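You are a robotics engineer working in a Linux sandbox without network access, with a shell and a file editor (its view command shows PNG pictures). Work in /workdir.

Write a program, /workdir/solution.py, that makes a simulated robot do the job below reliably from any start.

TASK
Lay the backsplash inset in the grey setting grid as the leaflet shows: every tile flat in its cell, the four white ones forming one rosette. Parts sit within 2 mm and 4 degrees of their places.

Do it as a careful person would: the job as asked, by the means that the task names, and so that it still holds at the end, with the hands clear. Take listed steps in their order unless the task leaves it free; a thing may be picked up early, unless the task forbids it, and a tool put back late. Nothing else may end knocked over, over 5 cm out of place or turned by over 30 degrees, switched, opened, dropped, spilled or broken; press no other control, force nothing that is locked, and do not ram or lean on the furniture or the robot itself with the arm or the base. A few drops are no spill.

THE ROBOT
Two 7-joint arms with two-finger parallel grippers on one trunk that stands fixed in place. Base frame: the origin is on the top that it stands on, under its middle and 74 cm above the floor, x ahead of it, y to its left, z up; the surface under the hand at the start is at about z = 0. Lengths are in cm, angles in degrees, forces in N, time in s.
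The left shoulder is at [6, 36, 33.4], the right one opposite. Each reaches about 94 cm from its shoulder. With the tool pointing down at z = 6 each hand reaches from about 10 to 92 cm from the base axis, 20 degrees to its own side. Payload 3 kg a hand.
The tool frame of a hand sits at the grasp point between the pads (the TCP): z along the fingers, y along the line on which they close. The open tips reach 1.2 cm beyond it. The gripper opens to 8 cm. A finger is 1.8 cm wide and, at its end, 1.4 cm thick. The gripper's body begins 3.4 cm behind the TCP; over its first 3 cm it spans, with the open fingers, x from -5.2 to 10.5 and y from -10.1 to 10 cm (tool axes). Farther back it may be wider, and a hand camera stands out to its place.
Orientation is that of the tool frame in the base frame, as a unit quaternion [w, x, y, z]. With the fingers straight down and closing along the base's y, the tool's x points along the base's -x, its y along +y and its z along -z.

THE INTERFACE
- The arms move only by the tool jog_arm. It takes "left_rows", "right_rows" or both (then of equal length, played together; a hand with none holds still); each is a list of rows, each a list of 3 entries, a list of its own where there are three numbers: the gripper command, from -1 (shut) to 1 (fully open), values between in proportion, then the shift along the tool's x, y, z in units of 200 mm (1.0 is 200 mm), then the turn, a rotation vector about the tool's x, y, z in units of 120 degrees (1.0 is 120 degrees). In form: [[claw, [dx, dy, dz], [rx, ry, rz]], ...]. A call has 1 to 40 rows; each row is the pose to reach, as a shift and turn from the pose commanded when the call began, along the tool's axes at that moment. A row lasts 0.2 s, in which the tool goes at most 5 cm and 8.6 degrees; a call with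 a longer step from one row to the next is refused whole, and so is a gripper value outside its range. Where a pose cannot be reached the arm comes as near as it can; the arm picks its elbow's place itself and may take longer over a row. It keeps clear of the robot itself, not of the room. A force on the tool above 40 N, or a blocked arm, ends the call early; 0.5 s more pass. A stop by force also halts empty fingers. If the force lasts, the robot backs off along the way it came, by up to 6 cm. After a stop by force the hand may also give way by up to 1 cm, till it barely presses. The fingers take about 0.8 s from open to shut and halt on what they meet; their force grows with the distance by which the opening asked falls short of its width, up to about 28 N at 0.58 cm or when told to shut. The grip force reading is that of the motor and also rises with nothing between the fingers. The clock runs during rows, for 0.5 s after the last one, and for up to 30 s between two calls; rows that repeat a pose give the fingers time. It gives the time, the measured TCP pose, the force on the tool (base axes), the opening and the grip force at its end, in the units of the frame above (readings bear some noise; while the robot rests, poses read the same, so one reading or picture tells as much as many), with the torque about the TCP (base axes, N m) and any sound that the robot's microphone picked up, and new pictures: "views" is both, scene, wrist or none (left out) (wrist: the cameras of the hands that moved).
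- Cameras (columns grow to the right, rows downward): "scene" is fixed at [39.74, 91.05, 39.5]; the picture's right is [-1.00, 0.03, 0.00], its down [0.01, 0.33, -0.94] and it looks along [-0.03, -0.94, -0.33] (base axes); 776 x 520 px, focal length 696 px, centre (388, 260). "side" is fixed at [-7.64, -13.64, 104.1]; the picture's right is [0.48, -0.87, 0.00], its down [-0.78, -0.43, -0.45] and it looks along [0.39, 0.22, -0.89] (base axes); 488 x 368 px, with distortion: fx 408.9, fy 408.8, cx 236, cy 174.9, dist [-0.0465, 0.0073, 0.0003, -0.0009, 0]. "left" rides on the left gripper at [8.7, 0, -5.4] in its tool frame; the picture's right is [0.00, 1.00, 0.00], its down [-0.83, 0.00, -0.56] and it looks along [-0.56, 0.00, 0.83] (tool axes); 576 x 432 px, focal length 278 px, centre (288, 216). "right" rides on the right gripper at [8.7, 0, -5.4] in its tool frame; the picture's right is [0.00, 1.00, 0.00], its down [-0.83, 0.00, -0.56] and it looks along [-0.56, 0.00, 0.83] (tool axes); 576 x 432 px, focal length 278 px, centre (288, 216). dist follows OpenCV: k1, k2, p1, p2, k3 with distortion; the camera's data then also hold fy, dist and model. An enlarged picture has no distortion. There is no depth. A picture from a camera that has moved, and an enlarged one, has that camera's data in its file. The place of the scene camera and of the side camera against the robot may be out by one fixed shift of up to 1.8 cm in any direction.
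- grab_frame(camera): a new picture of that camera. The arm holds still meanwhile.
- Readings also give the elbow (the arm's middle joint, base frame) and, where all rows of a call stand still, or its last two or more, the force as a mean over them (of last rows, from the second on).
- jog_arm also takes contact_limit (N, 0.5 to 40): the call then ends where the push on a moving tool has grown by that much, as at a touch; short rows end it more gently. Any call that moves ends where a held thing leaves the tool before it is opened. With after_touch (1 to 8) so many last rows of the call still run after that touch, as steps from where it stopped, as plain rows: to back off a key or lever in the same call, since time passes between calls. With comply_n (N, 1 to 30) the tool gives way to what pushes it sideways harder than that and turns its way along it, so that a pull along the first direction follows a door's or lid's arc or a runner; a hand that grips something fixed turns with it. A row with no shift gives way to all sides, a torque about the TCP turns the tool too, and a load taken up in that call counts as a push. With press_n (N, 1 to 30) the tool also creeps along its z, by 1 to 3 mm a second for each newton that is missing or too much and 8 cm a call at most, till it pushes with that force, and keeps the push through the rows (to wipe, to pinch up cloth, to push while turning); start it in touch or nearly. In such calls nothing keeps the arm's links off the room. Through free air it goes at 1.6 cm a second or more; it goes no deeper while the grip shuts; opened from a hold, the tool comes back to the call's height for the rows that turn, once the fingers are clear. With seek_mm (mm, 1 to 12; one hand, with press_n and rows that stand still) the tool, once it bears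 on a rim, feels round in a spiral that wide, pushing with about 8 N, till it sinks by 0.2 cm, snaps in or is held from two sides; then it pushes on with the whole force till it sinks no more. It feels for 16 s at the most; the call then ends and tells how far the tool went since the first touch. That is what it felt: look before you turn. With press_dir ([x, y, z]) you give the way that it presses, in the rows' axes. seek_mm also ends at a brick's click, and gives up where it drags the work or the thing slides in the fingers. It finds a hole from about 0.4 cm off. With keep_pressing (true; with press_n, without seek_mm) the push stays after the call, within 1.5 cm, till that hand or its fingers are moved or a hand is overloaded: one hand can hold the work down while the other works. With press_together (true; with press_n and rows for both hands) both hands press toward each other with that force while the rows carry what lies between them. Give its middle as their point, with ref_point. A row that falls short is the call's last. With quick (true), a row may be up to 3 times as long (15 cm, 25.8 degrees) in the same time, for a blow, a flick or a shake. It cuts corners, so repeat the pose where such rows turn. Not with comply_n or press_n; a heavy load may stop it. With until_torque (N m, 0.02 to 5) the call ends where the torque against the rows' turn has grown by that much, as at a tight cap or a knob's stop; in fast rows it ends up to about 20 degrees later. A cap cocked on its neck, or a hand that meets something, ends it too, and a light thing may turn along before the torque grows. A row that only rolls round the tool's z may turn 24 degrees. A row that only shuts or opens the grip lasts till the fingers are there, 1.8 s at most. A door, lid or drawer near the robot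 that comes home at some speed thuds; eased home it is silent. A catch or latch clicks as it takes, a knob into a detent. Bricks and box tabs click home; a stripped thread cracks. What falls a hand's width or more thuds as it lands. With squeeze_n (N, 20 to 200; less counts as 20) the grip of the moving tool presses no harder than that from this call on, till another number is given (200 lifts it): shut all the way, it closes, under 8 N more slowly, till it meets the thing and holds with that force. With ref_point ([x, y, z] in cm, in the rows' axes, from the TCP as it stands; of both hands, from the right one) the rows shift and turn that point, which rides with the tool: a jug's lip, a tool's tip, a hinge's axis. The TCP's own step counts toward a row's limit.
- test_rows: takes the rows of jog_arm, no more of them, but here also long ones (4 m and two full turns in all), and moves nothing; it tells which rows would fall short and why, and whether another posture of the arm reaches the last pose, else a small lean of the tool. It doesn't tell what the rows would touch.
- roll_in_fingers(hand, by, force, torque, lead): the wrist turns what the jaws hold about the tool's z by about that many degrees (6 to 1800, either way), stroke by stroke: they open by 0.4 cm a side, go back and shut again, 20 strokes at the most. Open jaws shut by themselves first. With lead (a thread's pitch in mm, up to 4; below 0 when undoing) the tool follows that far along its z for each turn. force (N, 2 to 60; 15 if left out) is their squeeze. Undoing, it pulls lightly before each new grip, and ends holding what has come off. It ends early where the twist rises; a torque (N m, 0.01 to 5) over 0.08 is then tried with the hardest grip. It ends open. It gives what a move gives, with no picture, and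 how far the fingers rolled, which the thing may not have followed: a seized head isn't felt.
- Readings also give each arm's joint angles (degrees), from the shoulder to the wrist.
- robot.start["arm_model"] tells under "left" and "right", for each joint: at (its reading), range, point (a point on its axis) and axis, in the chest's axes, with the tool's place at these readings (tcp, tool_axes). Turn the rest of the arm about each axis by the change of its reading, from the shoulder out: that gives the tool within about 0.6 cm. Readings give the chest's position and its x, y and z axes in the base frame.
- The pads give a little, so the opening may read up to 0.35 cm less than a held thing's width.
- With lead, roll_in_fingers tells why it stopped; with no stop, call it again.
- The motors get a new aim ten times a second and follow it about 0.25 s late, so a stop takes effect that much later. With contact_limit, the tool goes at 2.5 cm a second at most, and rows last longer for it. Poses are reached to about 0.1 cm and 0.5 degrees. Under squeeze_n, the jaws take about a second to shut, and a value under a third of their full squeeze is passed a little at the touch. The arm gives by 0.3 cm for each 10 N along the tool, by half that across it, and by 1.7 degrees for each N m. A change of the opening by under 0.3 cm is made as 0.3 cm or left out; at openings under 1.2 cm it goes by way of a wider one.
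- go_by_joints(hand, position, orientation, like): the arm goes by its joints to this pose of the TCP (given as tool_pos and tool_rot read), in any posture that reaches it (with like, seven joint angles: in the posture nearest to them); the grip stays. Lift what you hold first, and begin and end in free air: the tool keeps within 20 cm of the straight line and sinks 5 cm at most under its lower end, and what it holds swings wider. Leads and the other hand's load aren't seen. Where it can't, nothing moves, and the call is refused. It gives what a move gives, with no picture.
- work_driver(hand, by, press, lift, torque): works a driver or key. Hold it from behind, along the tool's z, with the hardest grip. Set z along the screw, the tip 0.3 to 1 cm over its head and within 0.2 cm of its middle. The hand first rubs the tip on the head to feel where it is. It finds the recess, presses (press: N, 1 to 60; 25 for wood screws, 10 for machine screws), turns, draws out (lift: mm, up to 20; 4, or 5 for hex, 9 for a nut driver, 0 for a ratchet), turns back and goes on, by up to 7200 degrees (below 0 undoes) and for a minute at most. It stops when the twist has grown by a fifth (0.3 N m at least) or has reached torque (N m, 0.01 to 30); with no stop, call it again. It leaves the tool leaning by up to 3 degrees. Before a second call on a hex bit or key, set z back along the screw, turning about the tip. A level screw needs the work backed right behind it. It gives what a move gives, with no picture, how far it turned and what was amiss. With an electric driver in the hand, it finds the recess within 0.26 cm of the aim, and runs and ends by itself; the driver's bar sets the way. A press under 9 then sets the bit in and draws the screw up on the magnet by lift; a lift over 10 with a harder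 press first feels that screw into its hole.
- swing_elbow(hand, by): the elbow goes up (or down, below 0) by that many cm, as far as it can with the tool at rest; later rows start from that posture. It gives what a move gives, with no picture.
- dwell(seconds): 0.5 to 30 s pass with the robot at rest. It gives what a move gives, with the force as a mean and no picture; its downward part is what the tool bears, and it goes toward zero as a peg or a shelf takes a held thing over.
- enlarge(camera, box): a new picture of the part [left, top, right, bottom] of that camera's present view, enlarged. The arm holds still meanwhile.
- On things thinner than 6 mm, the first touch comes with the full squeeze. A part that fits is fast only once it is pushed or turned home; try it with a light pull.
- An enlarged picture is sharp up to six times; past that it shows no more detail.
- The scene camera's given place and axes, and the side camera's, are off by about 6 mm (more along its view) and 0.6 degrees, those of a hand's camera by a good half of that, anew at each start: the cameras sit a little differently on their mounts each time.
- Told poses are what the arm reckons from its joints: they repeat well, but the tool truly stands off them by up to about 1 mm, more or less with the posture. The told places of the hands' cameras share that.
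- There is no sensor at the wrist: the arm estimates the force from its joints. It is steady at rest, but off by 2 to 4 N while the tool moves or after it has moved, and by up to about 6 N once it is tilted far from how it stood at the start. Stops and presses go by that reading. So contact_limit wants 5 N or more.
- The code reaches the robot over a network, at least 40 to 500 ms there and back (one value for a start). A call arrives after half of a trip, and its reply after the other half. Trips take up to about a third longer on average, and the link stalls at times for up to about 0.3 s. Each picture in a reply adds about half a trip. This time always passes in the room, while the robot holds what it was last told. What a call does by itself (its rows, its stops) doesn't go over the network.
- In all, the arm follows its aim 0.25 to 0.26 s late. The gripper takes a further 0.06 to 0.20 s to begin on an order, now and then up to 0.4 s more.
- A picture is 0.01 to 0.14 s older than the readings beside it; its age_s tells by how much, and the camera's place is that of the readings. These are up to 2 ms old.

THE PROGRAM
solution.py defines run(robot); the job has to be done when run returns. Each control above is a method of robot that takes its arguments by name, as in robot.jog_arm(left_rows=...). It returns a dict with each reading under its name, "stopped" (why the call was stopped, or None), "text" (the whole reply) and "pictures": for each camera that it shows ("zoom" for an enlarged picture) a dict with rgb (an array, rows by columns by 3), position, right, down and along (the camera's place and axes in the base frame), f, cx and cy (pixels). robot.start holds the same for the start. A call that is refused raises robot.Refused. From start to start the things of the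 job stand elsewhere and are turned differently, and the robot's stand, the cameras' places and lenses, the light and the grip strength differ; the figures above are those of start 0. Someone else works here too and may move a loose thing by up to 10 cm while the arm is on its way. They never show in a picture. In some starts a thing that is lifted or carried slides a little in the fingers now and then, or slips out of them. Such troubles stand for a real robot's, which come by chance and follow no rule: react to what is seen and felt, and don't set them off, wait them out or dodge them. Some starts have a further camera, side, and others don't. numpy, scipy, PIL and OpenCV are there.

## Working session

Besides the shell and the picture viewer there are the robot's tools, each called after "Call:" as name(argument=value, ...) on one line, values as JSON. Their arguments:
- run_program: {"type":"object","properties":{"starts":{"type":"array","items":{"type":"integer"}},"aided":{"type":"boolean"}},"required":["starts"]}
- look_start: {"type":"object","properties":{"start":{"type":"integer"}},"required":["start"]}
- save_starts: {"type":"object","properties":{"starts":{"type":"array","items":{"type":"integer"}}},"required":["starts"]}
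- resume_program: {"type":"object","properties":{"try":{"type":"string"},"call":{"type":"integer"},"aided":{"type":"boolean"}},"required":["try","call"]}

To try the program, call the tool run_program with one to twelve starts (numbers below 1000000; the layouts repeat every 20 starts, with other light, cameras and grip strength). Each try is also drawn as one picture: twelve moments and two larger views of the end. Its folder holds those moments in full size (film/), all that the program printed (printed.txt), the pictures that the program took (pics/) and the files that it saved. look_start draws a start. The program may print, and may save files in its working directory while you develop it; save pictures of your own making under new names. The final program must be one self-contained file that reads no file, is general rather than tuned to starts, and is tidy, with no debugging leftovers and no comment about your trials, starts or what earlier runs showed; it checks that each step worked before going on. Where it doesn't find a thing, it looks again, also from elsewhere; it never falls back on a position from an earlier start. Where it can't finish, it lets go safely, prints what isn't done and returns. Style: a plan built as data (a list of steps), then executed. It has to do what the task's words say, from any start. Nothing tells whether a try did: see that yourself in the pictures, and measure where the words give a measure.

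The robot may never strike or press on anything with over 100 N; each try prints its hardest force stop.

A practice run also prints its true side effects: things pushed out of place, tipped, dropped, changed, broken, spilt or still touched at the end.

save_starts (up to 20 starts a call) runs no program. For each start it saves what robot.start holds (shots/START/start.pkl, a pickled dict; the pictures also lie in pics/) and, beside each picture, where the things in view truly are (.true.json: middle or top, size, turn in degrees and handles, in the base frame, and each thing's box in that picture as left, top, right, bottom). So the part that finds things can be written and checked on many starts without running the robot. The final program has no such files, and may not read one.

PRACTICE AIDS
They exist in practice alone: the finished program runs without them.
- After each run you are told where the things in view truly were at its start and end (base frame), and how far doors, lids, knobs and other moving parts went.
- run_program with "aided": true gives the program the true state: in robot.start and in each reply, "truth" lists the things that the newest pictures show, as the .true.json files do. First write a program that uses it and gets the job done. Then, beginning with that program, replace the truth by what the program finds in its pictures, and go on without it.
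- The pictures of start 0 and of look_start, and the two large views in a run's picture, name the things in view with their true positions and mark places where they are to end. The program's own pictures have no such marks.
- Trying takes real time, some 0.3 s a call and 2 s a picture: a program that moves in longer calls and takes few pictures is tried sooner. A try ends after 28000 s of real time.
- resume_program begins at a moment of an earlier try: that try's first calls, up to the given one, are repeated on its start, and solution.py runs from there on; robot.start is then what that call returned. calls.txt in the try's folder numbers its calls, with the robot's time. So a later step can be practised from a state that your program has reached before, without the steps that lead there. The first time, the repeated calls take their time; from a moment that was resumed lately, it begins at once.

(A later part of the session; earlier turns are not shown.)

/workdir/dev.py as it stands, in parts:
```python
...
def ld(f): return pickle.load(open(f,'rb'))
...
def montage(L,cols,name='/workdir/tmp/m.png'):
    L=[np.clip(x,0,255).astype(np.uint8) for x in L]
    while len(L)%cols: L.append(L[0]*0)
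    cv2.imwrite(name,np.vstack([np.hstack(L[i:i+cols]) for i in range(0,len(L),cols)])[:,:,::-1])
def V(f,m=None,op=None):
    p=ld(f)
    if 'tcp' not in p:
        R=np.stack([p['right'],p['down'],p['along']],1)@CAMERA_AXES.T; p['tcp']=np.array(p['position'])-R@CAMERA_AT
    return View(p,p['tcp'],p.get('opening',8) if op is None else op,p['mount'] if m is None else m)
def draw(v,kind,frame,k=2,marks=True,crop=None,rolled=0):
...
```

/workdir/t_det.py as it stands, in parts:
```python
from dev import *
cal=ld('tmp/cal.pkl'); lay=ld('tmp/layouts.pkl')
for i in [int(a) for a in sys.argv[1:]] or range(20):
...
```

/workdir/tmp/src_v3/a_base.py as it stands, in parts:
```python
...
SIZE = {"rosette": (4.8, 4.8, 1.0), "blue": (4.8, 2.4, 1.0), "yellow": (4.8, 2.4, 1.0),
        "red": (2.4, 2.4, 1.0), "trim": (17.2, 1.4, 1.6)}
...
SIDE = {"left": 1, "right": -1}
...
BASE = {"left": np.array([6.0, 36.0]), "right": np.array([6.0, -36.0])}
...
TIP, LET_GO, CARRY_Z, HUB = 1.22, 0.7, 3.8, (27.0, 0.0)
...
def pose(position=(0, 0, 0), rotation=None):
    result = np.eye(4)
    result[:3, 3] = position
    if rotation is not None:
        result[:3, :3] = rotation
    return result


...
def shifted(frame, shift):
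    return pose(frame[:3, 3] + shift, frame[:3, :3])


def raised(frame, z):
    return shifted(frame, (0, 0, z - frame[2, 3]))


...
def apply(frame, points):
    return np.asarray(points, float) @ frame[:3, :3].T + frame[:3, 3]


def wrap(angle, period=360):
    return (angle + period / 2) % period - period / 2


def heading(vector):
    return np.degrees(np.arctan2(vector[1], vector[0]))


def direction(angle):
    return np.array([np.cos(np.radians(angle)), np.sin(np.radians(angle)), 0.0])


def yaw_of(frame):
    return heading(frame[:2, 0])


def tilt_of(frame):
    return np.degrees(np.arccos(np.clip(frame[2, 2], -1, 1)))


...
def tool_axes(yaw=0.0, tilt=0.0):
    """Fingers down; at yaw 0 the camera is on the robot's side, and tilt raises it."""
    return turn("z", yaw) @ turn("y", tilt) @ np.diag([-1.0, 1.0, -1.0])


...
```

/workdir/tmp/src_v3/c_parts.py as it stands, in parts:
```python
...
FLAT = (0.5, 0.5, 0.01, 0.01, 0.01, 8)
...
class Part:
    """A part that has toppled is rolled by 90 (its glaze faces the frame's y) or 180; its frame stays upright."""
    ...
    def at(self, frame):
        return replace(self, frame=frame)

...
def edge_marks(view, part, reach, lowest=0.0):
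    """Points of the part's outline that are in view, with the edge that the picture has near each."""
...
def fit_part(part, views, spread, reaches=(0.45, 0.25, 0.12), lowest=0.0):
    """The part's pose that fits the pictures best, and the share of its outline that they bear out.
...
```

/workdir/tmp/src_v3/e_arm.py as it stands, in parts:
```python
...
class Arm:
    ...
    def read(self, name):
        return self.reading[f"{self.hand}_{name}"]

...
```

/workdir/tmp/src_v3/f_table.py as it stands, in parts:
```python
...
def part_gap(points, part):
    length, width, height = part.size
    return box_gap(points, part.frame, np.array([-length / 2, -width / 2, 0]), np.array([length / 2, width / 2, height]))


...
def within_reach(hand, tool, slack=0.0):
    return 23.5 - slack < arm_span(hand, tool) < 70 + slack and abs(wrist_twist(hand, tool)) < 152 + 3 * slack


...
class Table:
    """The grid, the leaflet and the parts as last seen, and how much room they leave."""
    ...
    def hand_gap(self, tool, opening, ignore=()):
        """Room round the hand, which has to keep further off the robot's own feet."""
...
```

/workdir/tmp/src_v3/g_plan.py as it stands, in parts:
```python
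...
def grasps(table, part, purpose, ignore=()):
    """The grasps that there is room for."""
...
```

```bash
cd /workdir && cat > t_hard.py <<'EOF'
exec(open('dev.py').read())
lay=ld('tmp/layouts.pkl')
for i in range(20):
    T=Table(); T.grid,T.leaflet,ps=lay[i]; allp=[Part(k,raised(f,0)) for k,f in ps]
    order=list(SIZE)
    for p in allp:
        T.parts=[p]
        if any(grasps(T,p,'lay')): continue
        b=min(BASE.values(),key=lambda b:np.linalg.norm(p.frame[:2,3]-b)); d=p.frame[:2,3]-b
        line=f'{i} {p.kind[:3]} {p.frame[:2,3].round(1)} r={np.linalg.norm(d):.1f} az={heading(d):.0f} mis={wrap(yaw_of(p.frame)-heading(d),180 if p.kind in ("blue","yellow","trim") else 90):.0f}: '
        for label,parts in (('alone',[p]),('later',[q for q in allp if order.index(q.kind)>order.index(p.kind) or q is p])):
            T.parts=parts; res=[]
            length,width,top=p.size
            for tilt in (0,-18,-22,-26,18,30,40,48):
                best=None
                for yaw in (0,90,180,270):
                    along,across=(length,width) if yaw%180==0 else (width,length)
                    if across>6: continue
                    for offset in np.arange(-along/2-0.21,along/2+0.22,0.2):
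                        tips=direction(yaw)*offset+(0,0,0.22+0.92*abs(np.sin(np.radians(tilt))))
                        tool=p.frame@pose(tips,tool_axes(yaw,tilt))@pose((0,0,-TIP))
                        if any(within_reach(h,tool) for h in SIDE) and T.hand_gap(tool,across+0.6,[p])>0.14:
                            e=along/2-abs(offset)
                            best=e if best is None else max(best,e)
                if best is not None: res.append(f'{tilt}:{best:.1f}')
            line+=f'{label}[{" ".join(res)}] '
        print(line,flush=True)
EOF
python3 t_hard.py
```

```text
0 ros [10.9 23.6] r=13.3 az=-69 mis=-17: alone[-18:1.4 -22:1.8 -26:2.4 40:0.0 48:1.4] later[-18:1.4 -22:1.8 -26:2.4 40:0.0 48:1.4] 
0 yel [ 14.8 -26. ] r=13.3 az=49 mis=-29: alone[-18:1.2 -22:1.6 -26:2.2 40:-0.2 48:1.2] later[-18:1.2 -22:1.6 -26:2.2 40:-0.2 48:1.2] 
0 red [17.2 38.6] r=11.5 az=13 mis=-22: alone[] later[] 
0 tri [ 45.  -19.2] r=42.5 az=23 mis=68: alone[] later[] 
1 red [31.9 38.3] r=26.0 az=5 mis=-10: alone[0:0.4 -18:1.2 -22:1.2 -26:1.2 18:1.2 30:1.2 40:1.2 48:1.2] later[0:0.4 -18:1.2 -22:1.2 -26:1.2 18:1.2 30:1.2 40:1.2 48:1.2] 
1 red [21.6 35.7] r=15.6 az=-1 mis=-23: alone[0:0.4 -18:1.2 -22:1.2 -26:1.2 40:1.2 48:1.2] later[0:0.4 -18:1.2 -22:1.2 -26:1.2 40:1.2 48:1.2] 
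2 yel [ 20.2 -31.6] r=14.8 az=17 mis=-53: alone[-18:1.2 -22:1.2 -26:1.2 40:0.2 48:1.2] later[-18:1.2 -22:1.2 -26:1.2 40:0.2 48:1.2] 
2 red [16.7 35.8] r=10.7 az=-1 mis=-14: alone[] later[] 
2 tri [ 44.7 -18.9] r=42.3 az=24 mis=68: alone[] later[] 
3 red [21.5 36.9] r=15.5 az=3 mis=20: alone[0:0.2 40:1.0 48:1.2] later[0:0.2 40:1.0 48:1.2] 
3 tri [ 46.5 -22.3] r=42.8 az=19 mis=74: alone[0:4.8 -18:7.2 -22:7.6 -26:8.0 18:7.2 30:8.2 40:8.6 48:8.6] later[0:4.8 -18:7.2 -22:7.6 -26:8.0 18:7.2 30:8.2 40:8.6 48:8.6] 
4 ros [21.  26.4] r=17.8 az=-33 mis=41: alone[0:2.0 -18:2.4 -22:2.4 -26:2.4 18:2.4 30:2.4 40:2.4 48:2.4] later[0:2.0 -18:2.4 -22:2.4 -26:2.4 18:2.4 30:2.4 40:2.4 48:2.4] 
4 yel [ 10.8 -23.8] r=13.1 az=68 mis=-42: alone[-18:0.6 -22:1.0 -26:1.4 48:0.6] later[-18:0.6 -22:1.0 -26:1.4 48:0.6] 
4 red [17.9 35.5] r=11.9 az=-2 mis=13: alone[-26:-0.0] later[-26:-0.0] 
4 tri [ 45.8 -21.1] r=42.5 az=21 mis=70: alone[0:1.4 18:3.8 30:4.8 40:5.8] later[0:1.4 18:3.8 30:4.8 40:5.8] 
5 blu [ 15.5 -24.1] r=15.2 az=51 mis=-40: alone[0:-0.0 -18:2.4 -22:2.4 -26:2.4 30:0.2 40:2.0 48:2.4] later[0:-0.0 -18:2.4 -22:2.4 -26:1.4 30:0.2 40:2.0 48:1.2] 
5 blu [ 34.5 -34.5] r=28.5 az=3 mis=31: alone[0:0.4 -18:1.0 -22:1.2 -26:1.4 18:1.0 30:1.0 40:1.2 48:1.2] later[0:0.4 -18:1.0 -22:1.2 -26:1.0 18:1.0 30:1.0 40:1.2 48:1.2] 
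5 yel [ 20.2 -31.8] r=14.8 az=17 mis=14: alone[0:0.8 -18:2.4 -22:2.4 -26:2.4 30:-0.2 40:1.4 48:0.8] later[0:0.8 -18:2.4 -22:2.4 -26:2.4 30:-0.2 40:1.4 48:0.8] 
5 red [18.6 35.4] r=12.6 az=-3 mis=-4: alone[-18:-0.2 -22:0.4 -26:0.8 48:0.0] later[-18:-0.2 -22:0.4 -26:0.8 48:0.0] 
5 tri [48.  28.7] r=42.6 az=-10 mis=-80: alone[0:7.0 -18:8.6 -22:8.6 -26:8.6 18:8.6 30:8.6 40:8.6 48:8.6] later[0:7.0 -18:8.6 -22:8.6 -26:8.6 18:8.6 30:8.6 40:8.6 48:8.6] 
6 ros [17.6 30.5] r=12.8 az=-26 mis=42: alone[-18:0.4 -22:0.8 -26:1.0 48:0.2] later[-18:0.4 -22:-0.2 -26:0.2 48:0.0] 
6 yel [ 18.1 -29.8] r=13.6 az=27 mis=-48: alone[-18:-0.2 -22:0.2 -26:0.6 48:0.0] later[-18:-0.2 -22:0.2 -26:0.6 48:0.0] 
6 red [19.8 37.2] r=13.8 az=5 mis=-14: alone[-18:0.8 -22:1.2 -26:1.2 48:1.0] later[-18:0.8 -22:1.2 -26:1.2 48:1.0] 
6 tri [48.5 25.2] r=43.9 az=-14 mis=-76: alone[0:6.6 -18:8.6 -22:8.6 -26:8.6 18:8.6 30:8.6 40:8.6 48:8.6] later[0:6.6 -18:8.6 -22:8.6 -26:8.6 18:8.6 30:8.6 40:8.6 48:8.6] 
7 ros [21.2 28.8] r=16.8 az=-25 mis=40: alone[0:1.2 -18:2.4 -22:2.4 -26:2.4 18:0.4 30:2.4 40:2.4 48:2.4] later[0:1.2 -18:2.4 -22:2.4 -26:2.4 18:0.4 30:2.4 40:2.4 48:2.4] 
7 red [17.7 36.5] r=11.7 az=2 mis=30: alone[] later[] 
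8 ros [17.2 30.5] r=12.4 az=-26 mis=25: alone[-18:0.2 -22:0.8 -26:1.4 48:0.4] later[-18:0.2 -22:0.8 -26:1.4 48:0.4] 
8 red [21.9 37.4] r=16.0 az=5 mis=-21: alone[0:0.8 -18:1.2 -22:1.2 -26:1.2 40:1.2 48:1.2] later[0:0.8 -18:1.2 -22:1.2 -26:1.2 40:1.2 48:1.2] 
8 tri [ 46.8 -19.6] r=44.0 az=22 mis=73: alone[0:8.2 -18:8.6 -22:8.6 -26:8.6 18:8.6 30:8.6 40:8.6 48:8.6] later[0:8.2 -18:8.6 -22:8.6 -26:8.6 18:8.6 30:8.6 40:8.6 48:8.6] 
8 tri [47.7 28.4] r=42.4 az=-10 mis=-80: alone[0:6.8 -18:8.6 -22:8.6 -26:8.6 18:8.6 30:8.6 40:8.6 48:8.6] later[0:6.8 -18:8.6 -22:8.6 -26:8.6 18:8.6 30:8.6 40:8.6 48:8.6] 
8 tri [43.5 29.5] r=38.1 az=-10 mis=-83: alone[0:8.4 -18:8.6 -22:8.6 -26:8.6 18:8.6 30:8.6 40:8.6 48:8.6] later[0:8.4 -18:8.6 -22:8.6 -26:8.6 18:8.6 30:8.6 40:8.6 48:8.6] 
9 ros [22.6 30. ] r=17.7 az=-20 mis=43: alone[0:1.6 -18:2.4 -22:2.4 -26:2.4 18:2.4 30:2.4 40:2.4 48:2.4] later[0:1.6 -18:2.4 -22:2.4 -26:2.4 18:2.4 30:2.4 40:2.4 48:2.4] 
9 blu [ 13.1 -23.1] r=14.8 az=61 mis=-61: alone[-18:1.2 -22:1.2 -26:1.2 40:0.4 48:1.2] later[-18:1.2 -22:1.2 -26:1.2 40:0.4 48:1.2] 
9 red [22.4 36.3] r=16.4 az=1 mis=23: alone[0:1.0 -18:0.2 40:1.2 48:1.2] later[0:1.0 -18:0.2 40:1.2 48:1.2] 
9 red [16.9 36.9] r=10.9 az=5 mis=15: alone[] later[] 
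9 tri [ 48.3 -24.2] r=43.9 az=16 mis=79: alone[0:7.2 -18:8.6 -22:8.6 -26:8.6 18:8.6 30:8.6 40:8.6 48:7.4] later[0:7.2 -18:8.6 -22:8.6 -26:8.6 18:8.6 30:8.6 40:8.6 48:7.4] 
10 ros [19.3 30.5] r=14.4 az=-22 mis=6: alone[0:0.6 -18:2.4 -22:2.4 -26:2.4 40:1.6 48:2.4] later[0:0.6 -18:2.4 -22:2.4 -26:2.4 40:1.6 48:2.4] 
10 red [17.2 38. ] r=11.4 az=10 mis=-18: alone[] later[] 
10 tri [47.6 27.2] r=42.6 az=-12 mis=-73: alone[0:7.8 -18:8.6 -22:8.6 -26:8.6 18:8.6 30:8.6 40:8.6 48:8.6] later[0:7.8 -18:8.6 -22:8.6 -26:8.6 18:8.6 30:8.6 40:8.6 48:8.6] 
10 tri [ 47.3 -17.8] r=45.2 az=24 mis=57: alone[0:7.0 -18:8.6 -22:8.6 -26:8.6 18:8.6 30:8.6 40:6.4] later[0:7.0 -18:8.6 -22:8.6 -26:8.6 18:8.6 30:8.6 40:6.4] 
11 ros [16.6 29.2] r=12.6 az=-33 mis=14: alone[-18:0.8 -22:1.2 -26:1.8 48:0.8] later[-18:0.8 -22:1.2 -26:1.8 48:0.8] 
11 red [10.4 24.7] r=12.2 az=-69 mis=-43: alone[] later[] 
11 tri [47.2 26.4] r=42.3 az=-13 mis=-77: alone[0:6.6 -18:8.6 -22:8.6 -26:8.6 18:8.6 30:8.6 40:8.6 48:8.6] later[0:6.6 -18:8.6 -22:8.6 -26:8.6 18:8.6 30:8.6 40:8.6 48:8.6] 
12 ros [10.4 24.3] r=12.5 az=-69 mis=-9: alone[-18:0.6 -22:1.2 -26:1.8 48:1.0] later[-18:0.6 -22:1.2 -26:1.8 48:1.0] 
12 red [20.8 37.3] r=14.8 az=5 mis=-32: alone[-18:1.2 -22:1.2 -26:1.2 40:0.2 48:1.2] later[-18:1.2 -22:1.2 -26:1.2 40:0.2 48:1.2] 
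12 tri [ 46.1 -26.1] r=41.3 az=14 mis=69: alone[0:3.8 -18:1.6 -22:0.8 -26:0.2 18:5.8 30:-0.2] later[0:3.8 -18:1.6 -22:0.8 -26:0.2 18:5.8 30:-0.2] 
13 blu [11.6 -2.4] r=34.0 az=81 mis=-73: alone[0:0.6 -18:2.4 -22:2.2 40:1.4 48:2.4] later[0:0.6 -18:2.4 -22:2.2 40:1.4 48:2.4] 
13 yel [ 15.9 -27.7] r=12.9 az=40 mis=-33: alone[-18:0.6 -22:1.2 -26:1.8 48:0.6] later[-18:0.6 -22:1.2 -26:1.8 48:0.6] 
13 red [13.  26.1] r=12.1 az=-55 mis=-40: alone[] later[] 
14 ros [17.2 31.4] r=12.1 az=-22 mis=25: alone[-18:-0.0 -22:0.4 -26:1.0 48:0.0] later[-18:-0.0 -26:1.0 48:0.0] 
14 yel [ 16.6 -24.1] r=16.0 az=48 mis=-14: alone[0:2.0 -18:2.4 -22:2.4 -26:2.4 30:-0.2 40:2.4 48:2.4] later[0:2.0 -18:2.4 -22:2.4 -26:2.4 30:-0.2 40:2.4 48:2.4] 
14 tri [48.4 29.6] r=42.9 az=-9 mis=-82: alone[0:0.2 -18:2.6 -22:3.0 -26:3.2 18:2.4 30:3.6 40:4.0 48:3.8] later[0:0.2 -18:2.6 -22:3.0 -26:3.2 18:2.4 30:3.6 40:4.0 48:3.8] 
15 ros [20.7 29. ] r=16.3 az=-26 mis=14: alone[0:2.2 -18:2.4 -22:2.4 -26:2.4 30:1.4 40:2.4 48:2.4] later[0:2.2 -18:2.4 -22:2.4 -26:2.4 30:1.4 40:2.4 48:2.4] 
15 blu [ 16.4 -25.3] r=14.9 az=46 mis=-22: alone[0:0.8 -18:2.4 -22:2.4 -26:2.4 30:-0.2 40:1.6 48:2.4] later[0:0.8 -18:2.4 -22:0.2 30:-0.2 40:1.6] 
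15 red [17.8 37. ] r=11.8 az=5 mis=14: alone[] later[] 
16 ros [17.3 30.6] r=12.5 az=-25 mis=38: alone[-18:-0.0 -22:0.6 -26:1.2 48:0.0] later[-18:-0.0 -22:0.6 -26:1.2 48:0.0] 
16 yel [ 17.1 -25.9] r=15.0 az=43 mis=-80: alone[0:-0.2 -18:1.2 -22:1.2 -26:1.2 40:0.8 48:1.2] later[0:-0.2 -18:1.2 -22:1.2 -26:1.2 40:0.8 48:1.2] 
16 red [ 9.4 24.8] r=11.7 az=-73 mis=17: alone[] later[] 
16 tri [47.6 26.8] r=42.7 az=-13 mis=-77: alone[0:5.6 -18:8.0 -22:8.4 -26:8.6 18:8.0 30:8.6 40:8.6 48:8.6] later[0:5.6 -18:8.0 -22:8.4 -26:8.6 18:8.0 30:8.6 40:8.6 48:8.6] 
17 yel [ 15.4 -27.6] r=12.6 az=42 mis=-77: alone[-22:-0.0 -26:0.6 48:-0.2] later[-22:-0.0 -26:0.6 48:-0.2] 
17 red [17.5 37.6] r=11.6 az=8 mis=-40: alone[] later[] 
18 ros [16.8 28.9] r=12.9 az=-33 mis=16: alone[-18:1.0 -22:1.4 -26:2.0 40:-0.2 48:1.2] later[-18:1.0 -22:1.4 -26:2.0 40:-0.2 48:1.2] 
18 blu [ 17.5 -22.9] r=17.4 az=49 mis=-44: alone[0:1.2 -18:2.4 -22:2.4 -26:2.4 18:2.2 30:2.4 40:2.4 48:2.4] later[0:1.2 -18:2.4 -22:2.4 -26:2.2 18:2.2 30:2.4 40:2.4 48:2.4] 
18 yel [ 26.4 -34.3] r=20.5 az=5 mis=-14: alone[-18:1.0 -22:1.2 -26:1.2 40:0.4 48:1.2] later[-18:1.0 -22:1.2 -26:1.2 40:0.4 48:1.2] 
18 red [21.4 38.4] r=15.6 az=9 mis=-24: alone[0:0.2 -18:1.2 -22:1.2 -26:1.2 40:1.2 48:1.2] later[0:0.2 -18:1.2 -22:1.2 -26:1.2 40:1.2 48:1.2] 
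18 tri [48.  29.2] r=42.6 az=-9 mis=-81: alone[0:7.6 -18:8.6 -22:8.6 -26:8.6 18:8.6 30:8.6 40:8.6 48:8.6] later[0:7.6 -18:8.6 -22:8.6 -26:8.6 18:8.6 30:8.6 40:8.6 48:8.6] 
19 ros [19.1 31.5] r=13.9 az=-19 mis=14: alone[0:-0.2 -18:2.0 -22:2.4 -26:2.4 40:0.8 48:2.2] later[0:-0.2 -18:2.0 -22:2.4 -26:2.4 40:0.8 48:2.2] 
19 tri [ 47.5 -18.3] r=45.2 az=23 mis=75: alone[0:3.2 -18:5.6 -22:6.0 -26:6.4 18:5.6 30:6.8 40:7.6 48:8.4] later[0:3.2 -18:5.6 -22:6.0 -26:6.4 18:5.6 30:6.8 40:7.6 48:8.4] 
```

```bash
cd /workdir && for i in 20 23 24; do echo == $i; grep -E '^[0-9]+s pick|play.*put goal|play.*settle goal' runs/022_start$i/log.txt | awk '/pick/{h=$3; n=0} /play/{n++; if(n==1) print h, $0}' | sed -E 's/ +/ /g; s/play t=([0-9]+).* at \[ ?([-0-9.]+) +([-0-9.]+) .* q (\[[^]]*\]).*/\1 (\2,\3) \4/' | paste - - ; done
```

```text
== 20
right 97 (29.58,22.39) [29, 54, 41, 103, -51, 43, -59]	right 125 (13.47,12.17) [24, 45, 49, 131, -67, 35, -88]
right 159 (22.69,30.6) [41, 62, 42, 88, -50, 50, -62]	right 187 (10.98,21.5) [66, 39, 11, 124, -51, 1, 31]
right 204 (15.13,20.85) [51, 42, 28, 117, -38, 30, 16]	right 232 (33.42,-18.03) [13, 19, 7, 160, -58, 2, -11]
left 275 (31.82,-33.19) [41, 70, 44, 71, -50, 58, 25]	left 303 (21.43,-12.19) [17, 47, 49, 128, -66, 37, 25]
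left 330 (24.17,-23.84) [28, 59, 49, 103, -60, 48, -5]	left 357 (28.77,-12.14) [6, 54, 54, 122, -70, 45, -58]
left 384 (31.03,-23.66) [26, 60, 46, 98, -56, 48, -2]	left 413 (11.93,-11.25) [15, 55, 59, 132, -79, 46, -110]
left 440 (16.93,-25.31) [24, 67, 55, 106, -53, 41, -58]	left 466 (17.07,-23.82) [26, 59, 48, 113, -56, 27, -30]
left 485 (18.94,-23.96) [34, 55, 45, 106, -56, 44, -24]	left 513 (36.,19.02) [-25, 27, 38, 154, -76, 16, 0]
right 549 (20.9,23.62) [-68, -50, 143, 107, 47, 39, -56]	right 575 (38.43,30.08) [-84, -72, 131, 71, 56, 60, 17]
right 617 (42.69,26.22) [-90, -62, 143, 88, 66, 40, -68]	right 668 (18.53,26.29) [-74, -53, 144, 97, 60, 57, -140]
right 690 (21.09,27.06) [-85, -47, 161, 101, 24, 35, -118]	right 708 (23.05,27.) [-79, -51, 152, 99, 35, 39, -125]
right 736 (40.84,-20.46) [-90, -36, 130, 148, 77, 28, -121]	right 791 (42.86,31.42) [-94, -77, 134, 58, 51, 63, -44]
left 831 (52.5,23.5) [-38, 41, 45, 133, -63, 32, -9]	left 859 (44.89,-19.28) [14, 62, 50, 92, -56, 54, -5]
left 877 (44.79,-19.39) [16, 62, 47, 91, -55, 52, -5]	right 906 (45.13,-19.02) [-108, -29, 142, 144, 57, 21, -109]
right 923 (45.04,-19.04) [-111, -28, 145, 145, 56, 19, -108]	left 951 (44.77,-19.38) [19, 60, 43, 92, -51, 49, -6]
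left 969 (44.86,-18.17) [18, 58, 42, 94, -50, 48, -6]	left 987 (44.79,-20.45) [22, 60, 40, 89, -48, 48, -8]
right 1018 (45.22,-17.97) [-104, -33, 139, 142, 62, 24, -110]	right 1035 (45.17,-18.02) [-106, -33, 142, 142, 61, 22, -110]
== 23
right 98 (32.02,22.27) [23, 59, 47, 100, -58, 48, -89]	right 127 (16.3,10.72) [50, 30, 22, 137, -37, 18, 76]
right 157 (23.63,24.25) [41, 50, 34, 105, -43, 39, 5]	right 185 (35.24,30.17) [43, 62, 30, 78, -36, 50, -1]
right 214 (32.88,-18.39) [2, 20, 15, 159, -71, 5, -2]	left 257 (34.32,-30.35) [-87, -64, 144, 78, 42, 52, -59]
left 286 (18.03,-9.05) [-60, -35, 144, 137, 56, 24, -56]	left 369 (40.08,-16.96) [-78, -60, 131, 102, 61, 49, -63]
left 455 (27.75,-25.84) [-82, -58, 141, 89, 58, 64, -148]	left 524 (27.41,-26.99) [-85, -58, 146, 87, 54, 61, -143]
left 600 (40.87,-26.36) [-84, -70, 131, 79, 57, 57, -51]	left 654 (26.92,-32.88) [49, 62, 31, 79, -37, 50, 1]
left 683 (32.39,-23.45) [30, 56, 41, 98, -50, 45, -76]	left 711 (19.94,-14.04) [39, 37, 31, 128, -45, 26, 1]
left 738 (32.04,-11.99) [34, 37, 24, 124, -35, 26, 14]	left 768 (35.13,-35.97) [54, 72, 26, 55, -29, 58, -9]
left 796 (38.57,19.71) [9, 20, 8, 157, -40, 4, -12]	right 838 (24.34,29.83) [43, 59, 37, 90, -45, 47, -103]
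right 867 (29.71,35.17) [57, 64, 21, 68, -24, 52, -9]	right 897 (46.67,-27.03) [-4, 24, 10, 149, -29, 9, -58]
right 946 (25.1,38.27) [44, 87, 67, 56, -74, 73, -102]	right 975 (43.48,27.74) [24, 79, 59, 70, -68, 66, -12]
right 1003 (40.47,-21.65) [-56, 48, 61, 149, -88, 40, -13]	left 1046 (49.07,29.96) [-5, 24, 9, 146, -20, 10, -73]
left 1075 (46.66,-26.29) [45, 62, 16, 71, -19, 49, -22]	left 1095 (42.97,-21.16) [42, 51, 17, 93, -20, 39, -21]
== 24
right 102 (31.47,21.43) [23, 57, 46, 103, -56, 46, -95]	right 131 (29.74,30.87) [45, 60, 32, 83, -38, 48, -13]
right 163 (13.29,14.7) [36, 41, 40, 128, -56, 30, -35]	right 192 (21.85,26.58) [37, 58, 43, 99, -53, 46, -83]
right 214 (23.04,24.14) [45, 48, 29, 106, -37, 36, 8]	right 243 (23.36,-10.69) [34, 19, 6, 161, -71, 2, 32]
left 286 (22.59,-16.94) [-70, -42, 146, 121, 46, 30, -32]	left 315 (20.55,-22.93) [-71, -47, 148, 110, 43, 35, -119]
left 399 (44.22,36.17) [-122, -32, 136, 149, 74, 23, -143]	left 458 (24.97,-29.57) [39, 61, 42, 90, -50, 49, -89]
left 486 (14.72,-11.39) [34, 37, 38, 134, -56, 27, -40]	left 514 (35.31,-22.94) [35, 52, 31, 98, -38, 41, -31]
left 543 (32.48,-11.46) [32, 37, 26, 124, -37, 26, -1]	left 581 (56.19,33.12) [-27, 34, 25, 132, -39, 22, -82]
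left 647 (12.79,-22.8) [35, 52, 42, 117, -37, 24, -56]	
```

```bash
cd /workdir && cat > fk.py <<'EOF'
exec(open('dev.py').read())
from scipy.optimize import least_squares
AM=ld('shots/0/start.pkl')['arm_model']
def fk(hand,q):
    m=AM[hand]; T=np.eye(4); pts=[]
    for a0,p,ax,a in zip(m['at'],m['point'],m['axis'],q):
        pts.append(apply(T,p)+(0,0,33.4)); R=Rotation.from_rotvec(np.array(ax)/np.linalg.norm(ax)*(a-a0),degrees=True).as_matrix()
        T=T@pose(p)@pose(rotation=R)@pose(-np.array(p))
    return shifted(T@pose(m['tcp'],np.array(m['tool_axes']).T),(0,0,33.4)),pts
def ik(hand,goal,q0,fix=None):
    def f(q):
        T,_=fk(hand,q); r=np.r_[(T-goal)[:3,3],Rotation.from_matrix(goal[:3,:3].T@T[:3,:3]).as_rotvec(degrees=True),1e-3*(q-q0)]
        return np.r_[r,q[fix]-q0[fix]] if fix is not None else r
    return least_squares(f,np.array(q0,float)).x
if __name__=='__main__':
  for P in ((32,12,34),(32,2,28),(32,0,24)):
    print(P); q=np.array([-73,62,128,148,-44,84,82.])
    for q3 in (120,100,80,60,40):
        q[2]=q3; q=ik('left',pose(P,tool_axes()),q,2); print('  ',q.round(),fk('left',q)[1][3].round())
EOF
python3 fk.py
```

```text
(32, 12, 34)
   [-56.  81. 121. 145. -59. 100.  94.] [29. 58. 43.]
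   [-56.  69. 107. 143. -63.  83.  89.] [29. 55. 47.]
   [-39. -69.  73. 143.  63.  83.  -4.] [-11.  12.  47.]
   [-38. -81.  59. 145.  59. 100.  -8.] [-14.  12.  43.]
   [ -3. -47.  40. 149.  29.  72.  17.] [-12.  30.  60.]
(32, 2, 28)
   [-65.  34. 120. 143. -34.  60.  79.] [18. 46. 62.]
   [-42.  54. 102. 137. -56.  72.  93.] [29. 47. 54.]
   [-32. -54.  78. 137.  56.  72.  12.] [-10.  16.  53.]
   [-10. -34.  60. 143.  34.  60.  27.] [-7. 26. 62.]
   [ 12. -22.  40. 145.  17.  54.  39.] [-1. 32. 65.]
(32, 0, 24)
   [-66.  20. 120. 144. -23.  48.  71.] [15. 39. 65.]
   [-41.  54. 101. 139. -58.  69.  95.] [30. 46. 53.]
   [-30. -54.  79. 139.  58.  69.  13.] [-11.  17.  53.]
   [ -6. -20.  60. 144.  23.  48.  37.] [ 0. 28. 65.]
   [ 14. -13.  40. 145.  12.  46.  45.] [ 4. 31. 66.]
```

```bash
cd /workdir && cat > t_j.py <<'EOF'
exec(open('fk.py').read().split("if __name__")[0])
S=pose((32,3,29),tool_axes()); A=ik('left',S,np.array([-55,42,110,141,-44,66,86.]),2); print(A.round())
for name,B in (('park',[14,-39,-28,128,-17,87,-8]),('flip',ik('left',S,np.array([-70,-45,145,141,44,66,0.]))),('back',ik('left',S,np.array([36,-36,6,151,4,64,39.]))),('in',ik('left',S,np.array([-32,-54,78,137,56,72,12.]))),('flip2',ik('left',S,np.array([-110,-30,145,141,44,66,80.])))):
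    print(name,np.round(B))
    for k in np.linspace(0,1,6):
        T,p=fk('left',A+(np.array(B)-A)*k); print('   ',T[:3,3].round(),'tilt',round(180-tilt_of(T)),'elbow',p[3].round())
EOF
python3 t_j.py
```

```text
[-45.  67. 111. 140. -60.  85.  97.]
park [ 14 -39 -28 128 -17  87  -8]
    [32.  3. 28.] tilt 0 elbow [31. 51. 48.]
    [33. 11. 14.] tilt 32 elbow [30. 42. 55.]
    [40. 24. 13.] tilt 51 elbow [25. 36. 60.]
    [45. 35. 24.] tilt 50 elbow [16. 34. 64.]
    [45. 43. 38.] tilt 31 elbow [ 4. 36. 66.]
    [40. 52. 48.] tilt 1 elbow [-7. 43. 63.]
flip [-27. -61.  68. 141.  55.  80.   9.]
    [32.  3. 28.] tilt 0 elbow [31. 51. 48.]
    [27.  7. 22.] tilt 25 elbow [26. 43. 58.]
    [25. 10. 20.] tilt 41 elbow [18. 35. 64.]
    [26. 11. 20.] tilt 41 elbow [ 7. 27. 65.]
    [29.  8. 22.] tilt 26 elbow [-4. 21. 60.]
    [32.  3. 29.] tilt 0 elbow [-14.  17.  52.]
back [ 39. -20.  13. 146.   5.  54.  48.]
    [32.  3. 28.] tilt 0 elbow [31. 51. 48.]
    [24.  3. 17.] tilt 23 elbow [31. 40. 54.]
    [22.  7. 11.] tilt 36 elbow [26. 32. 59.]
    [25.  9. 11.] tilt 37 elbow [19. 28. 63.]
    [30.  7. 17.] tilt 24 elbow [10. 30. 65.]
    [32.  3. 29.] tilt 0 elbow [ 3. 36. 66.]
in [-25. -57.  67. 141.  53.  77.  11.]
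    [32.  3. 28.] tilt 0 elbow [31. 51. 48.]
    [27.  6. 22.] tilt 24 elbow [26. 43. 58.]
    [25. 10. 20.] tilt 40 elbow [18. 35. 64.]
    [26. 10. 19.] tilt 40 elbow [ 8. 27. 65.]
    [29.  8. 22.] tilt 25 elbow [-3. 22. 61.]
    [32.  3. 29.] tilt 0 elbow [-13.  19.  53.]
flip2 [-111.   20.  163.  146.   -7.   54.   57.]
    [32.  3. 28.] tilt 0 elbow [31. 51. 48.]
    [33.  5. 34.] tilt 4 elbow [25. 53. 54.]
    [32.  5. 37.] tilt 6 elbow [18. 53. 58.]
    [32.  5. 37.] tilt 6 elbow [12. 50. 62.]
    [31.  4. 34.] tilt 4 elbow [ 9. 46. 65.]
    [32.  3. 29.] tilt 0 elbow [ 7. 40. 66.]
```

```bash
cd /workdir && for i in 20 21 22 23 24 25 26 27 28 29 30 36; do grep -B1 -E 'fit (aim_at|measure_hold|check_hold) trim.*share 0\.[0-4]' runs/022_start$i/log.txt | grep -v '^--' | paste - - | sed -E "s/ +/ /g; s/^/$i/" | cut -c1-190; done; grep -c 'fit aim_at trim' runs/022_start*/log.txt | cut -d: -f2 | paste -s; grep -A3 'touch trim' runs/022_start*/log.txt | grep rise | sed -E 's/runs.022_start([0-9]+).*rise/\1:/' | paste -s
```

```text
20 pic 99 aim_at	 fit aim_at trim at [ 44.845 -19.235 -0.001] d [-0.107 0.203 -0. ] rot [-0. -0. -0.231] share 0.38
21 pic 90 aim_at	 fit aim_at trim at [48.534 29.905 -0. ] d [-0.033 0.042 -0. ] rot [-0. -0. -0.246] share 0.44
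22 pic 71 aim_at	 fit aim_at trim at [ 40.502 -20.227 0. ] d [-0. -0.047 0. ] rot [-0. 0. -0.062] share 0.00
22 pic 84 aim_at	 fit aim_at trim at [29.093 22.876 0.001] d [ 0.001 -0.09 0.001] rot [-0. -0. 0.353] share 0.00
22 pic 90 aim_at	 fit aim_at trim at [31.377 23.107 0. ] d [0. 0.04 0. ] rot [ 0. 0. -0.141] share 0.00
22 pic 101 carry_in	 fit check_hold trim at [42.932 4.54 3.782] d [-0.132 0.005 0.001] rot [-0. 0. 0.] share 0.46
22 pic 103 pick	 fit measure_hold trim at [42.935 28.606 -0. ] d [ 0.046 0.001 -0. ] rot [-0. -0. -0.] share 0.48
22 pic 104 carry_in	 fit check_hold trim at [33.368 12.57 3.841] d [-0.053 -0. 0.001] rot [ 0. 0. -0.] share 0.41
23 pic 78 carry_in	 fit check_hold trim at [42.836 4.65 3.791] d [-0.031 -0.004 0.001] rot [ 0. 0. -0.] share 0.38
26 pic 26 aim_at	 fit aim_at trim at [ 45.691 -23.238 -0.001] d [ 0.033 -0.176 -0. ] rot [ 0. 0. -0.602] share 0.31
26 pic 41 aim_at	 fit aim_at trim at [ 36.826 -10.931 0.003] d [ 0.196 0.049 -0.001] rot [ 0. -0. -0.081] share 0.38
27 pic 79 aim_at	 fit aim_at trim at [ 41.333 -22.321 0. ] d [-0. 0.018 0. ] rot [ 0. 0. -0.003] share 0.00
27 pic 109 aim_at	 fit aim_at trim at [24.823 33.08 0. ] d [-0.141 -0.1 0. ] rot [-0. 0. -0.387] share 0.49
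27 pic 112 aim_at	 fit aim_at trim at [24.996 33.158 0.002] d [-0.34 0.045 0. ] rot [ 0. -0. 0.506] share 0.48
28 pic 41 aim_at	 fit aim_at trim at [ 46.904 -20.496 0. ] d [ 0. -0.031 0. ] rot [-0. -0. 0.21] share 0.00
28 pic 56 aim_at	 fit aim_at trim at [ 47.074 -21.373 -0. ] d [-0. -0.047 -0. ] rot [ 0. -0. -0.086] share 0.00
30 pic 97 aim_at	 fit aim_at trim at [45.081 30.078 -0. ] d [ 0.078 -0.081 -0. ] rot [0. 0. 0.221] share 0.44
30 pic 100 aim_at	 fit aim_at trim at [ 47.209 -17.671 0. ] d [ 0.143 -0.125 -0. ] rot [ 0. 0. -1.026] share 0.19
30 pic 103 aim_at	 fit aim_at trim at [ 47.263 -17.823 -0. ] d [ 0.038 -0.186 -0. ] rot [ 0. 0. -0.502] share 0.38
36 pic 78 aim_at	 fit aim_at trim at [42.697 29.164 -0.001] d [-0.215 -0.001 -0.001] rot [-0. -0. -0.106] share 0.06
36 pic 100 aim_at	 fit aim_at trim at [31.539 -0.413 2.335] d [ 0.006 -0.025 0. ] rot [ 0. 0. -0.344] share 0.46
36 pic 104 aim_at	 fit aim_at trim at [31.518 -0.298 2.359] d [ 0.111 -0.022 -0. ] rot [-0. -0. -0.053] share 0.44
36 pic 108 aim_at	 fit aim_at trim at [31.457 -0.378 2.373] d [-0.061 0.124 0.001] rot [-0. -0. 0.254] share 0.48
36 pic 116 aim_at	 fit aim_at trim at [31.46 -0.123 2.421] d [0.118 0.011 0. ] rot [-0. -0. 0.589] share 0.45
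36 pic 124 aim_at	 fit aim_at trim at [31.495 0.029 2.563] d [ 0.015 -0.03 0. ] rot [ 0. -0. -0.137] share 0.25
36 pic 128 aim_at	 fit aim_at trim at [31.322 0.146 2.496] d [-0.013 0.074 0.001] rot [ 0. 0. -0.653] share 0.37
36 pic 132 aim_at	 fit aim_at trim at [31.307 0.186 2.512] d [-0.007 0.067 -0. ] rot [-0. -0. -0.962] share 0.37
36 pic 136 aim_at	 fit aim_at trim at [31.254 0.387 2.418] d [ 0.016 -0.068 0. ] rot [ 0. 0. -0.141] share 0.42
36 pic 140 aim_at	 fit aim_at trim at [31.079 0.492 2.449] d [-0.119 0.168 -0. ] rot [0. 0. 0.726] share 0.25
14	6	16	8	2	12	15	16	15	0	10	20
20: 0.01	20: 0.02	20: 0.00	20: 0.02	22: -0.01	22: -0.01	22: 0.02	22: 0.03	23: 0.04	23: 0.04	23: -0.02	23: 0.00	25: 0.27	25: 0.27	25: 0.27	25: 0.26	25: 0.02	25: 0.02	25: 0.02	25: -0.02	30: -0.02	30: 0.23	30: 0.25	30: 0.22	30: 0.25	30: 0.23	30: -0.02	30: -0.01	30: 0.00
```

```bash
cd /workdir && cat > t_aim.py <<'EOF'
exec(open('dev.py').read())
L=[]
for st,n in ((22,71),(22,84),(27,79),(28,41),(30,100),(36,78)):
    f=glob.glob(f'runs/022_start{st}/v{n:03d}*')[0]; p=ld(f); v=V(f)
    trims=[Part(k,fr) for k,fr,l,r in p['parts'] if k=='trim']
    part=min(trims,key=lambda t:part_gap(raised(v.tool,1)[None,:3,3],t))
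    fr,s=fit_part(part,[v],FLAT); mk=edge_marks(v,part.at(fr),0.12)
    print(st,n,s,[(g.sum(),mk.found[g].sum()) for g in (mk.lengthwise,~mk.lengthwise)])
    L.append(draw(v,'trim',fr,1))
montage(L,3)
EOF
python3 t_aim.py
```

```text
22 71 0.0 [(np.int64(125), np.int64(125)), (np.int64(8), np.int64(0))]
22 84 0.0 [(np.int64(164), np.int64(151)), (np.int64(16), np.int64(0))]
27 79 0.0 [(np.int64(148), np.int64(148)), (np.int64(8), np.int64(0))]
28 41 0.0 [(np.int64(142), np.int64(142)), (np.int64(8), np.int64(0))]
30 100 0.1875 [(np.int64(164), np.int64(121)), (np.int64(16), np.int64(12))]
36 78 0.0625 [(np.int64(164), np.int64(164)), (np.int64(16), np.int64(9))]
```

View /workdir/tmp/m.png

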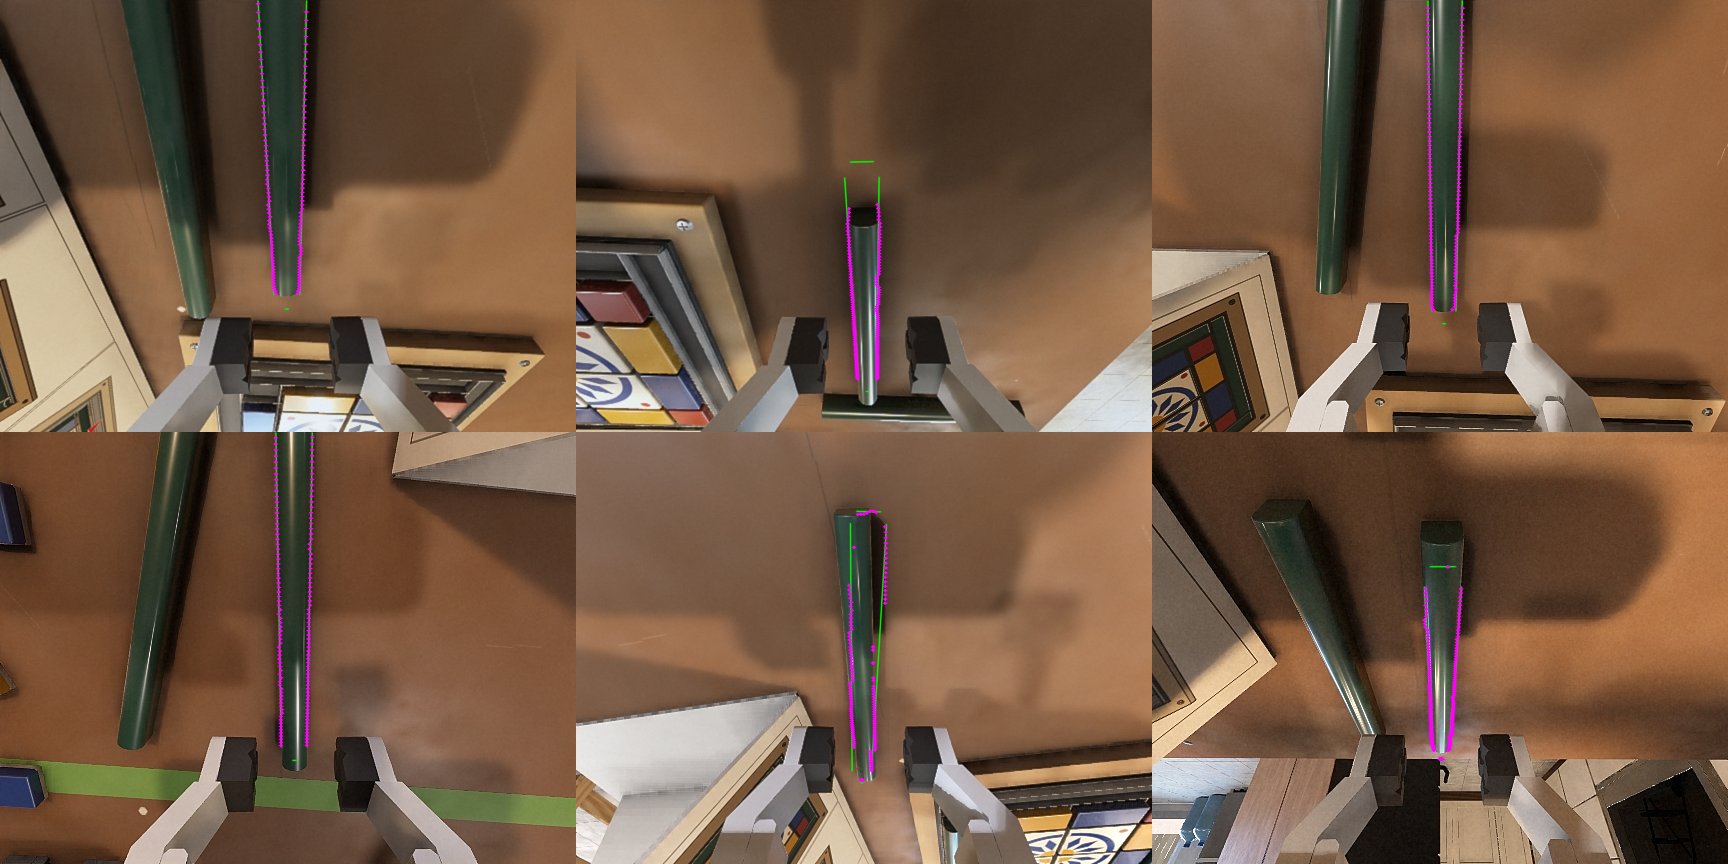

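```bash
cd /workdir && python3 - <<'EOF'
exec(open('dev.py').read())
lay=ld('tmp/layouts.pkl')
for i in range(20):
    g,l,ps=lay[i]; print(i,g[:2,3].round(1),round(yaw_of(g),1),l[:2,3].round(1),round(yaw_of(l),1),(l-g)[:2,3].round(1))
for st in (20,21,22,23,24,25,26,27,28,29,30,36):
    fs=sorted(glob.glob(f'runs/022_start{st}/v*.pkl'))
    a,b=ld(fs[6])['leaflet'],ld(fs[17])['leaflet']; l=lay[st%20][1]
    print(st,[( (x-l)[:2,3].round(1).tolist(), round(yaw_of(x)-yaw_of(l),1)) for x in (a,b)])
EOF
```

```text
0 [34.2  3.8] -0.1 [48.5 -7.4] 1.5 [ 14.3 -11.2]
1 [34.2  3.9] 0.1 [51.3  3.8] 0.0 [17.1 -0.1]
2 [34.2  3.8] 0.1 [49.3 -6.6] 2.0 [ 15.1 -10.4]
3 [34.2  3.8] -0.0 [51.3 -1. ] 0.0 [17.1 -4.8]
4 [34.2  3.8] -0.0 [49.9 -3.8] 4.0 [15.7 -7.7]
5 [34.2  3.8] -0.0 [50.5  5.6] 0.0 [16.3  1.8]
6 [34.2  3.8] 0.0 [51.3  2.4] 0.0 [17.1 -1.4]
7 [34.2  3.8] -0.0 [50.5  4. ] 0.0 [16.3  0.2]
8 [34.2  3.9] -0.1 [50.1  5.6] 0.0 [15.9  1.7]
9 [34.1  3.7] -0.0 [51.3 -0.2] 0.0 [17.2 -3.9]
10 [34.2  3.9] 0.0 [51.1  4. ] 0.0 [16.9  0.1]
11 [34.2  3.9] 0.0 [51.1  3.8] 0.0 [16.9 -0.1]
12 [34.2  3.8] -0.0 [51.1 -7.6] 2.0 [ 16.9 -11.4]
13 [34.2  3.8] 0.1 [50.9  3.8] 0.0 [16.7 -0. ]
14 [34.2  3.8] -0.0 [51.1 13.4] 0.0 [16.9  9.6]
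15 [34.1  3.7] -0.0 [51.5  1.4] 0.0 [17.4 -2.3]
16 [34.2  3.8] -0.0 [50.7  5.2] 0.0 [16.5  1.4]
17 [34.2  3.8] -0.0 [51.1  0. ] -2.0 [16.9 -3.8]
18 [34.2  3.8] -0.1 [50.9  5.6] -2.5 [16.7  1.8]
19 [34.2  3.8] -0.0 [51.5  2.4] 0.0 [17.3 -1.4]
20 [([-0.0, 0.0], np.float64(-0.5)), ([16.8, -42.6], np.float64(-1.5))]
21 [([0.0, 0.8], np.float64(0.0)), ([-0.4, -0.4], np.float64(0.0))]
22 [([0.0, 0.4], np.float64(0.0)), ([0.6, -0.0], np.float64(0.5))]
23 [([0.0, 0.2], np.float64(0.0)), ([0.2, 0.0], np.float64(0.0))]
24 [([-0.0, 0.6], np.float64(-0.5)), ([-0.4, 0.8], np.float64(-0.5))]
25 [([0.0, 0.6], np.float64(0.0)), ([0.2, -0.2], np.float64(0.0))]
26 [([0.2, 0.2], np.float64(0.0)), ([0.2, -0.2], np.float64(0.0))]
27 [([0.0, 0.8], np.float64(1.0)), ([0.0, 0.8], np.float64(0.5))]
28 [([0.0, 0.6], np.float64(0.0)), ([0.4, 0.4], np.float64(0.0))]
29 [([0.0, 0.6], np.float64(0.0)), ([0.8, 0.6], np.float64(0.0))]
30 [([0.0, 0.2], np.float64(0.0)), ([-0.2, 0.4], np.float64(0.0))]
36 [([-0.4, 0.4], np.float64(0.0)), ([0.4, 0.0], np.float64(0.0))]
```

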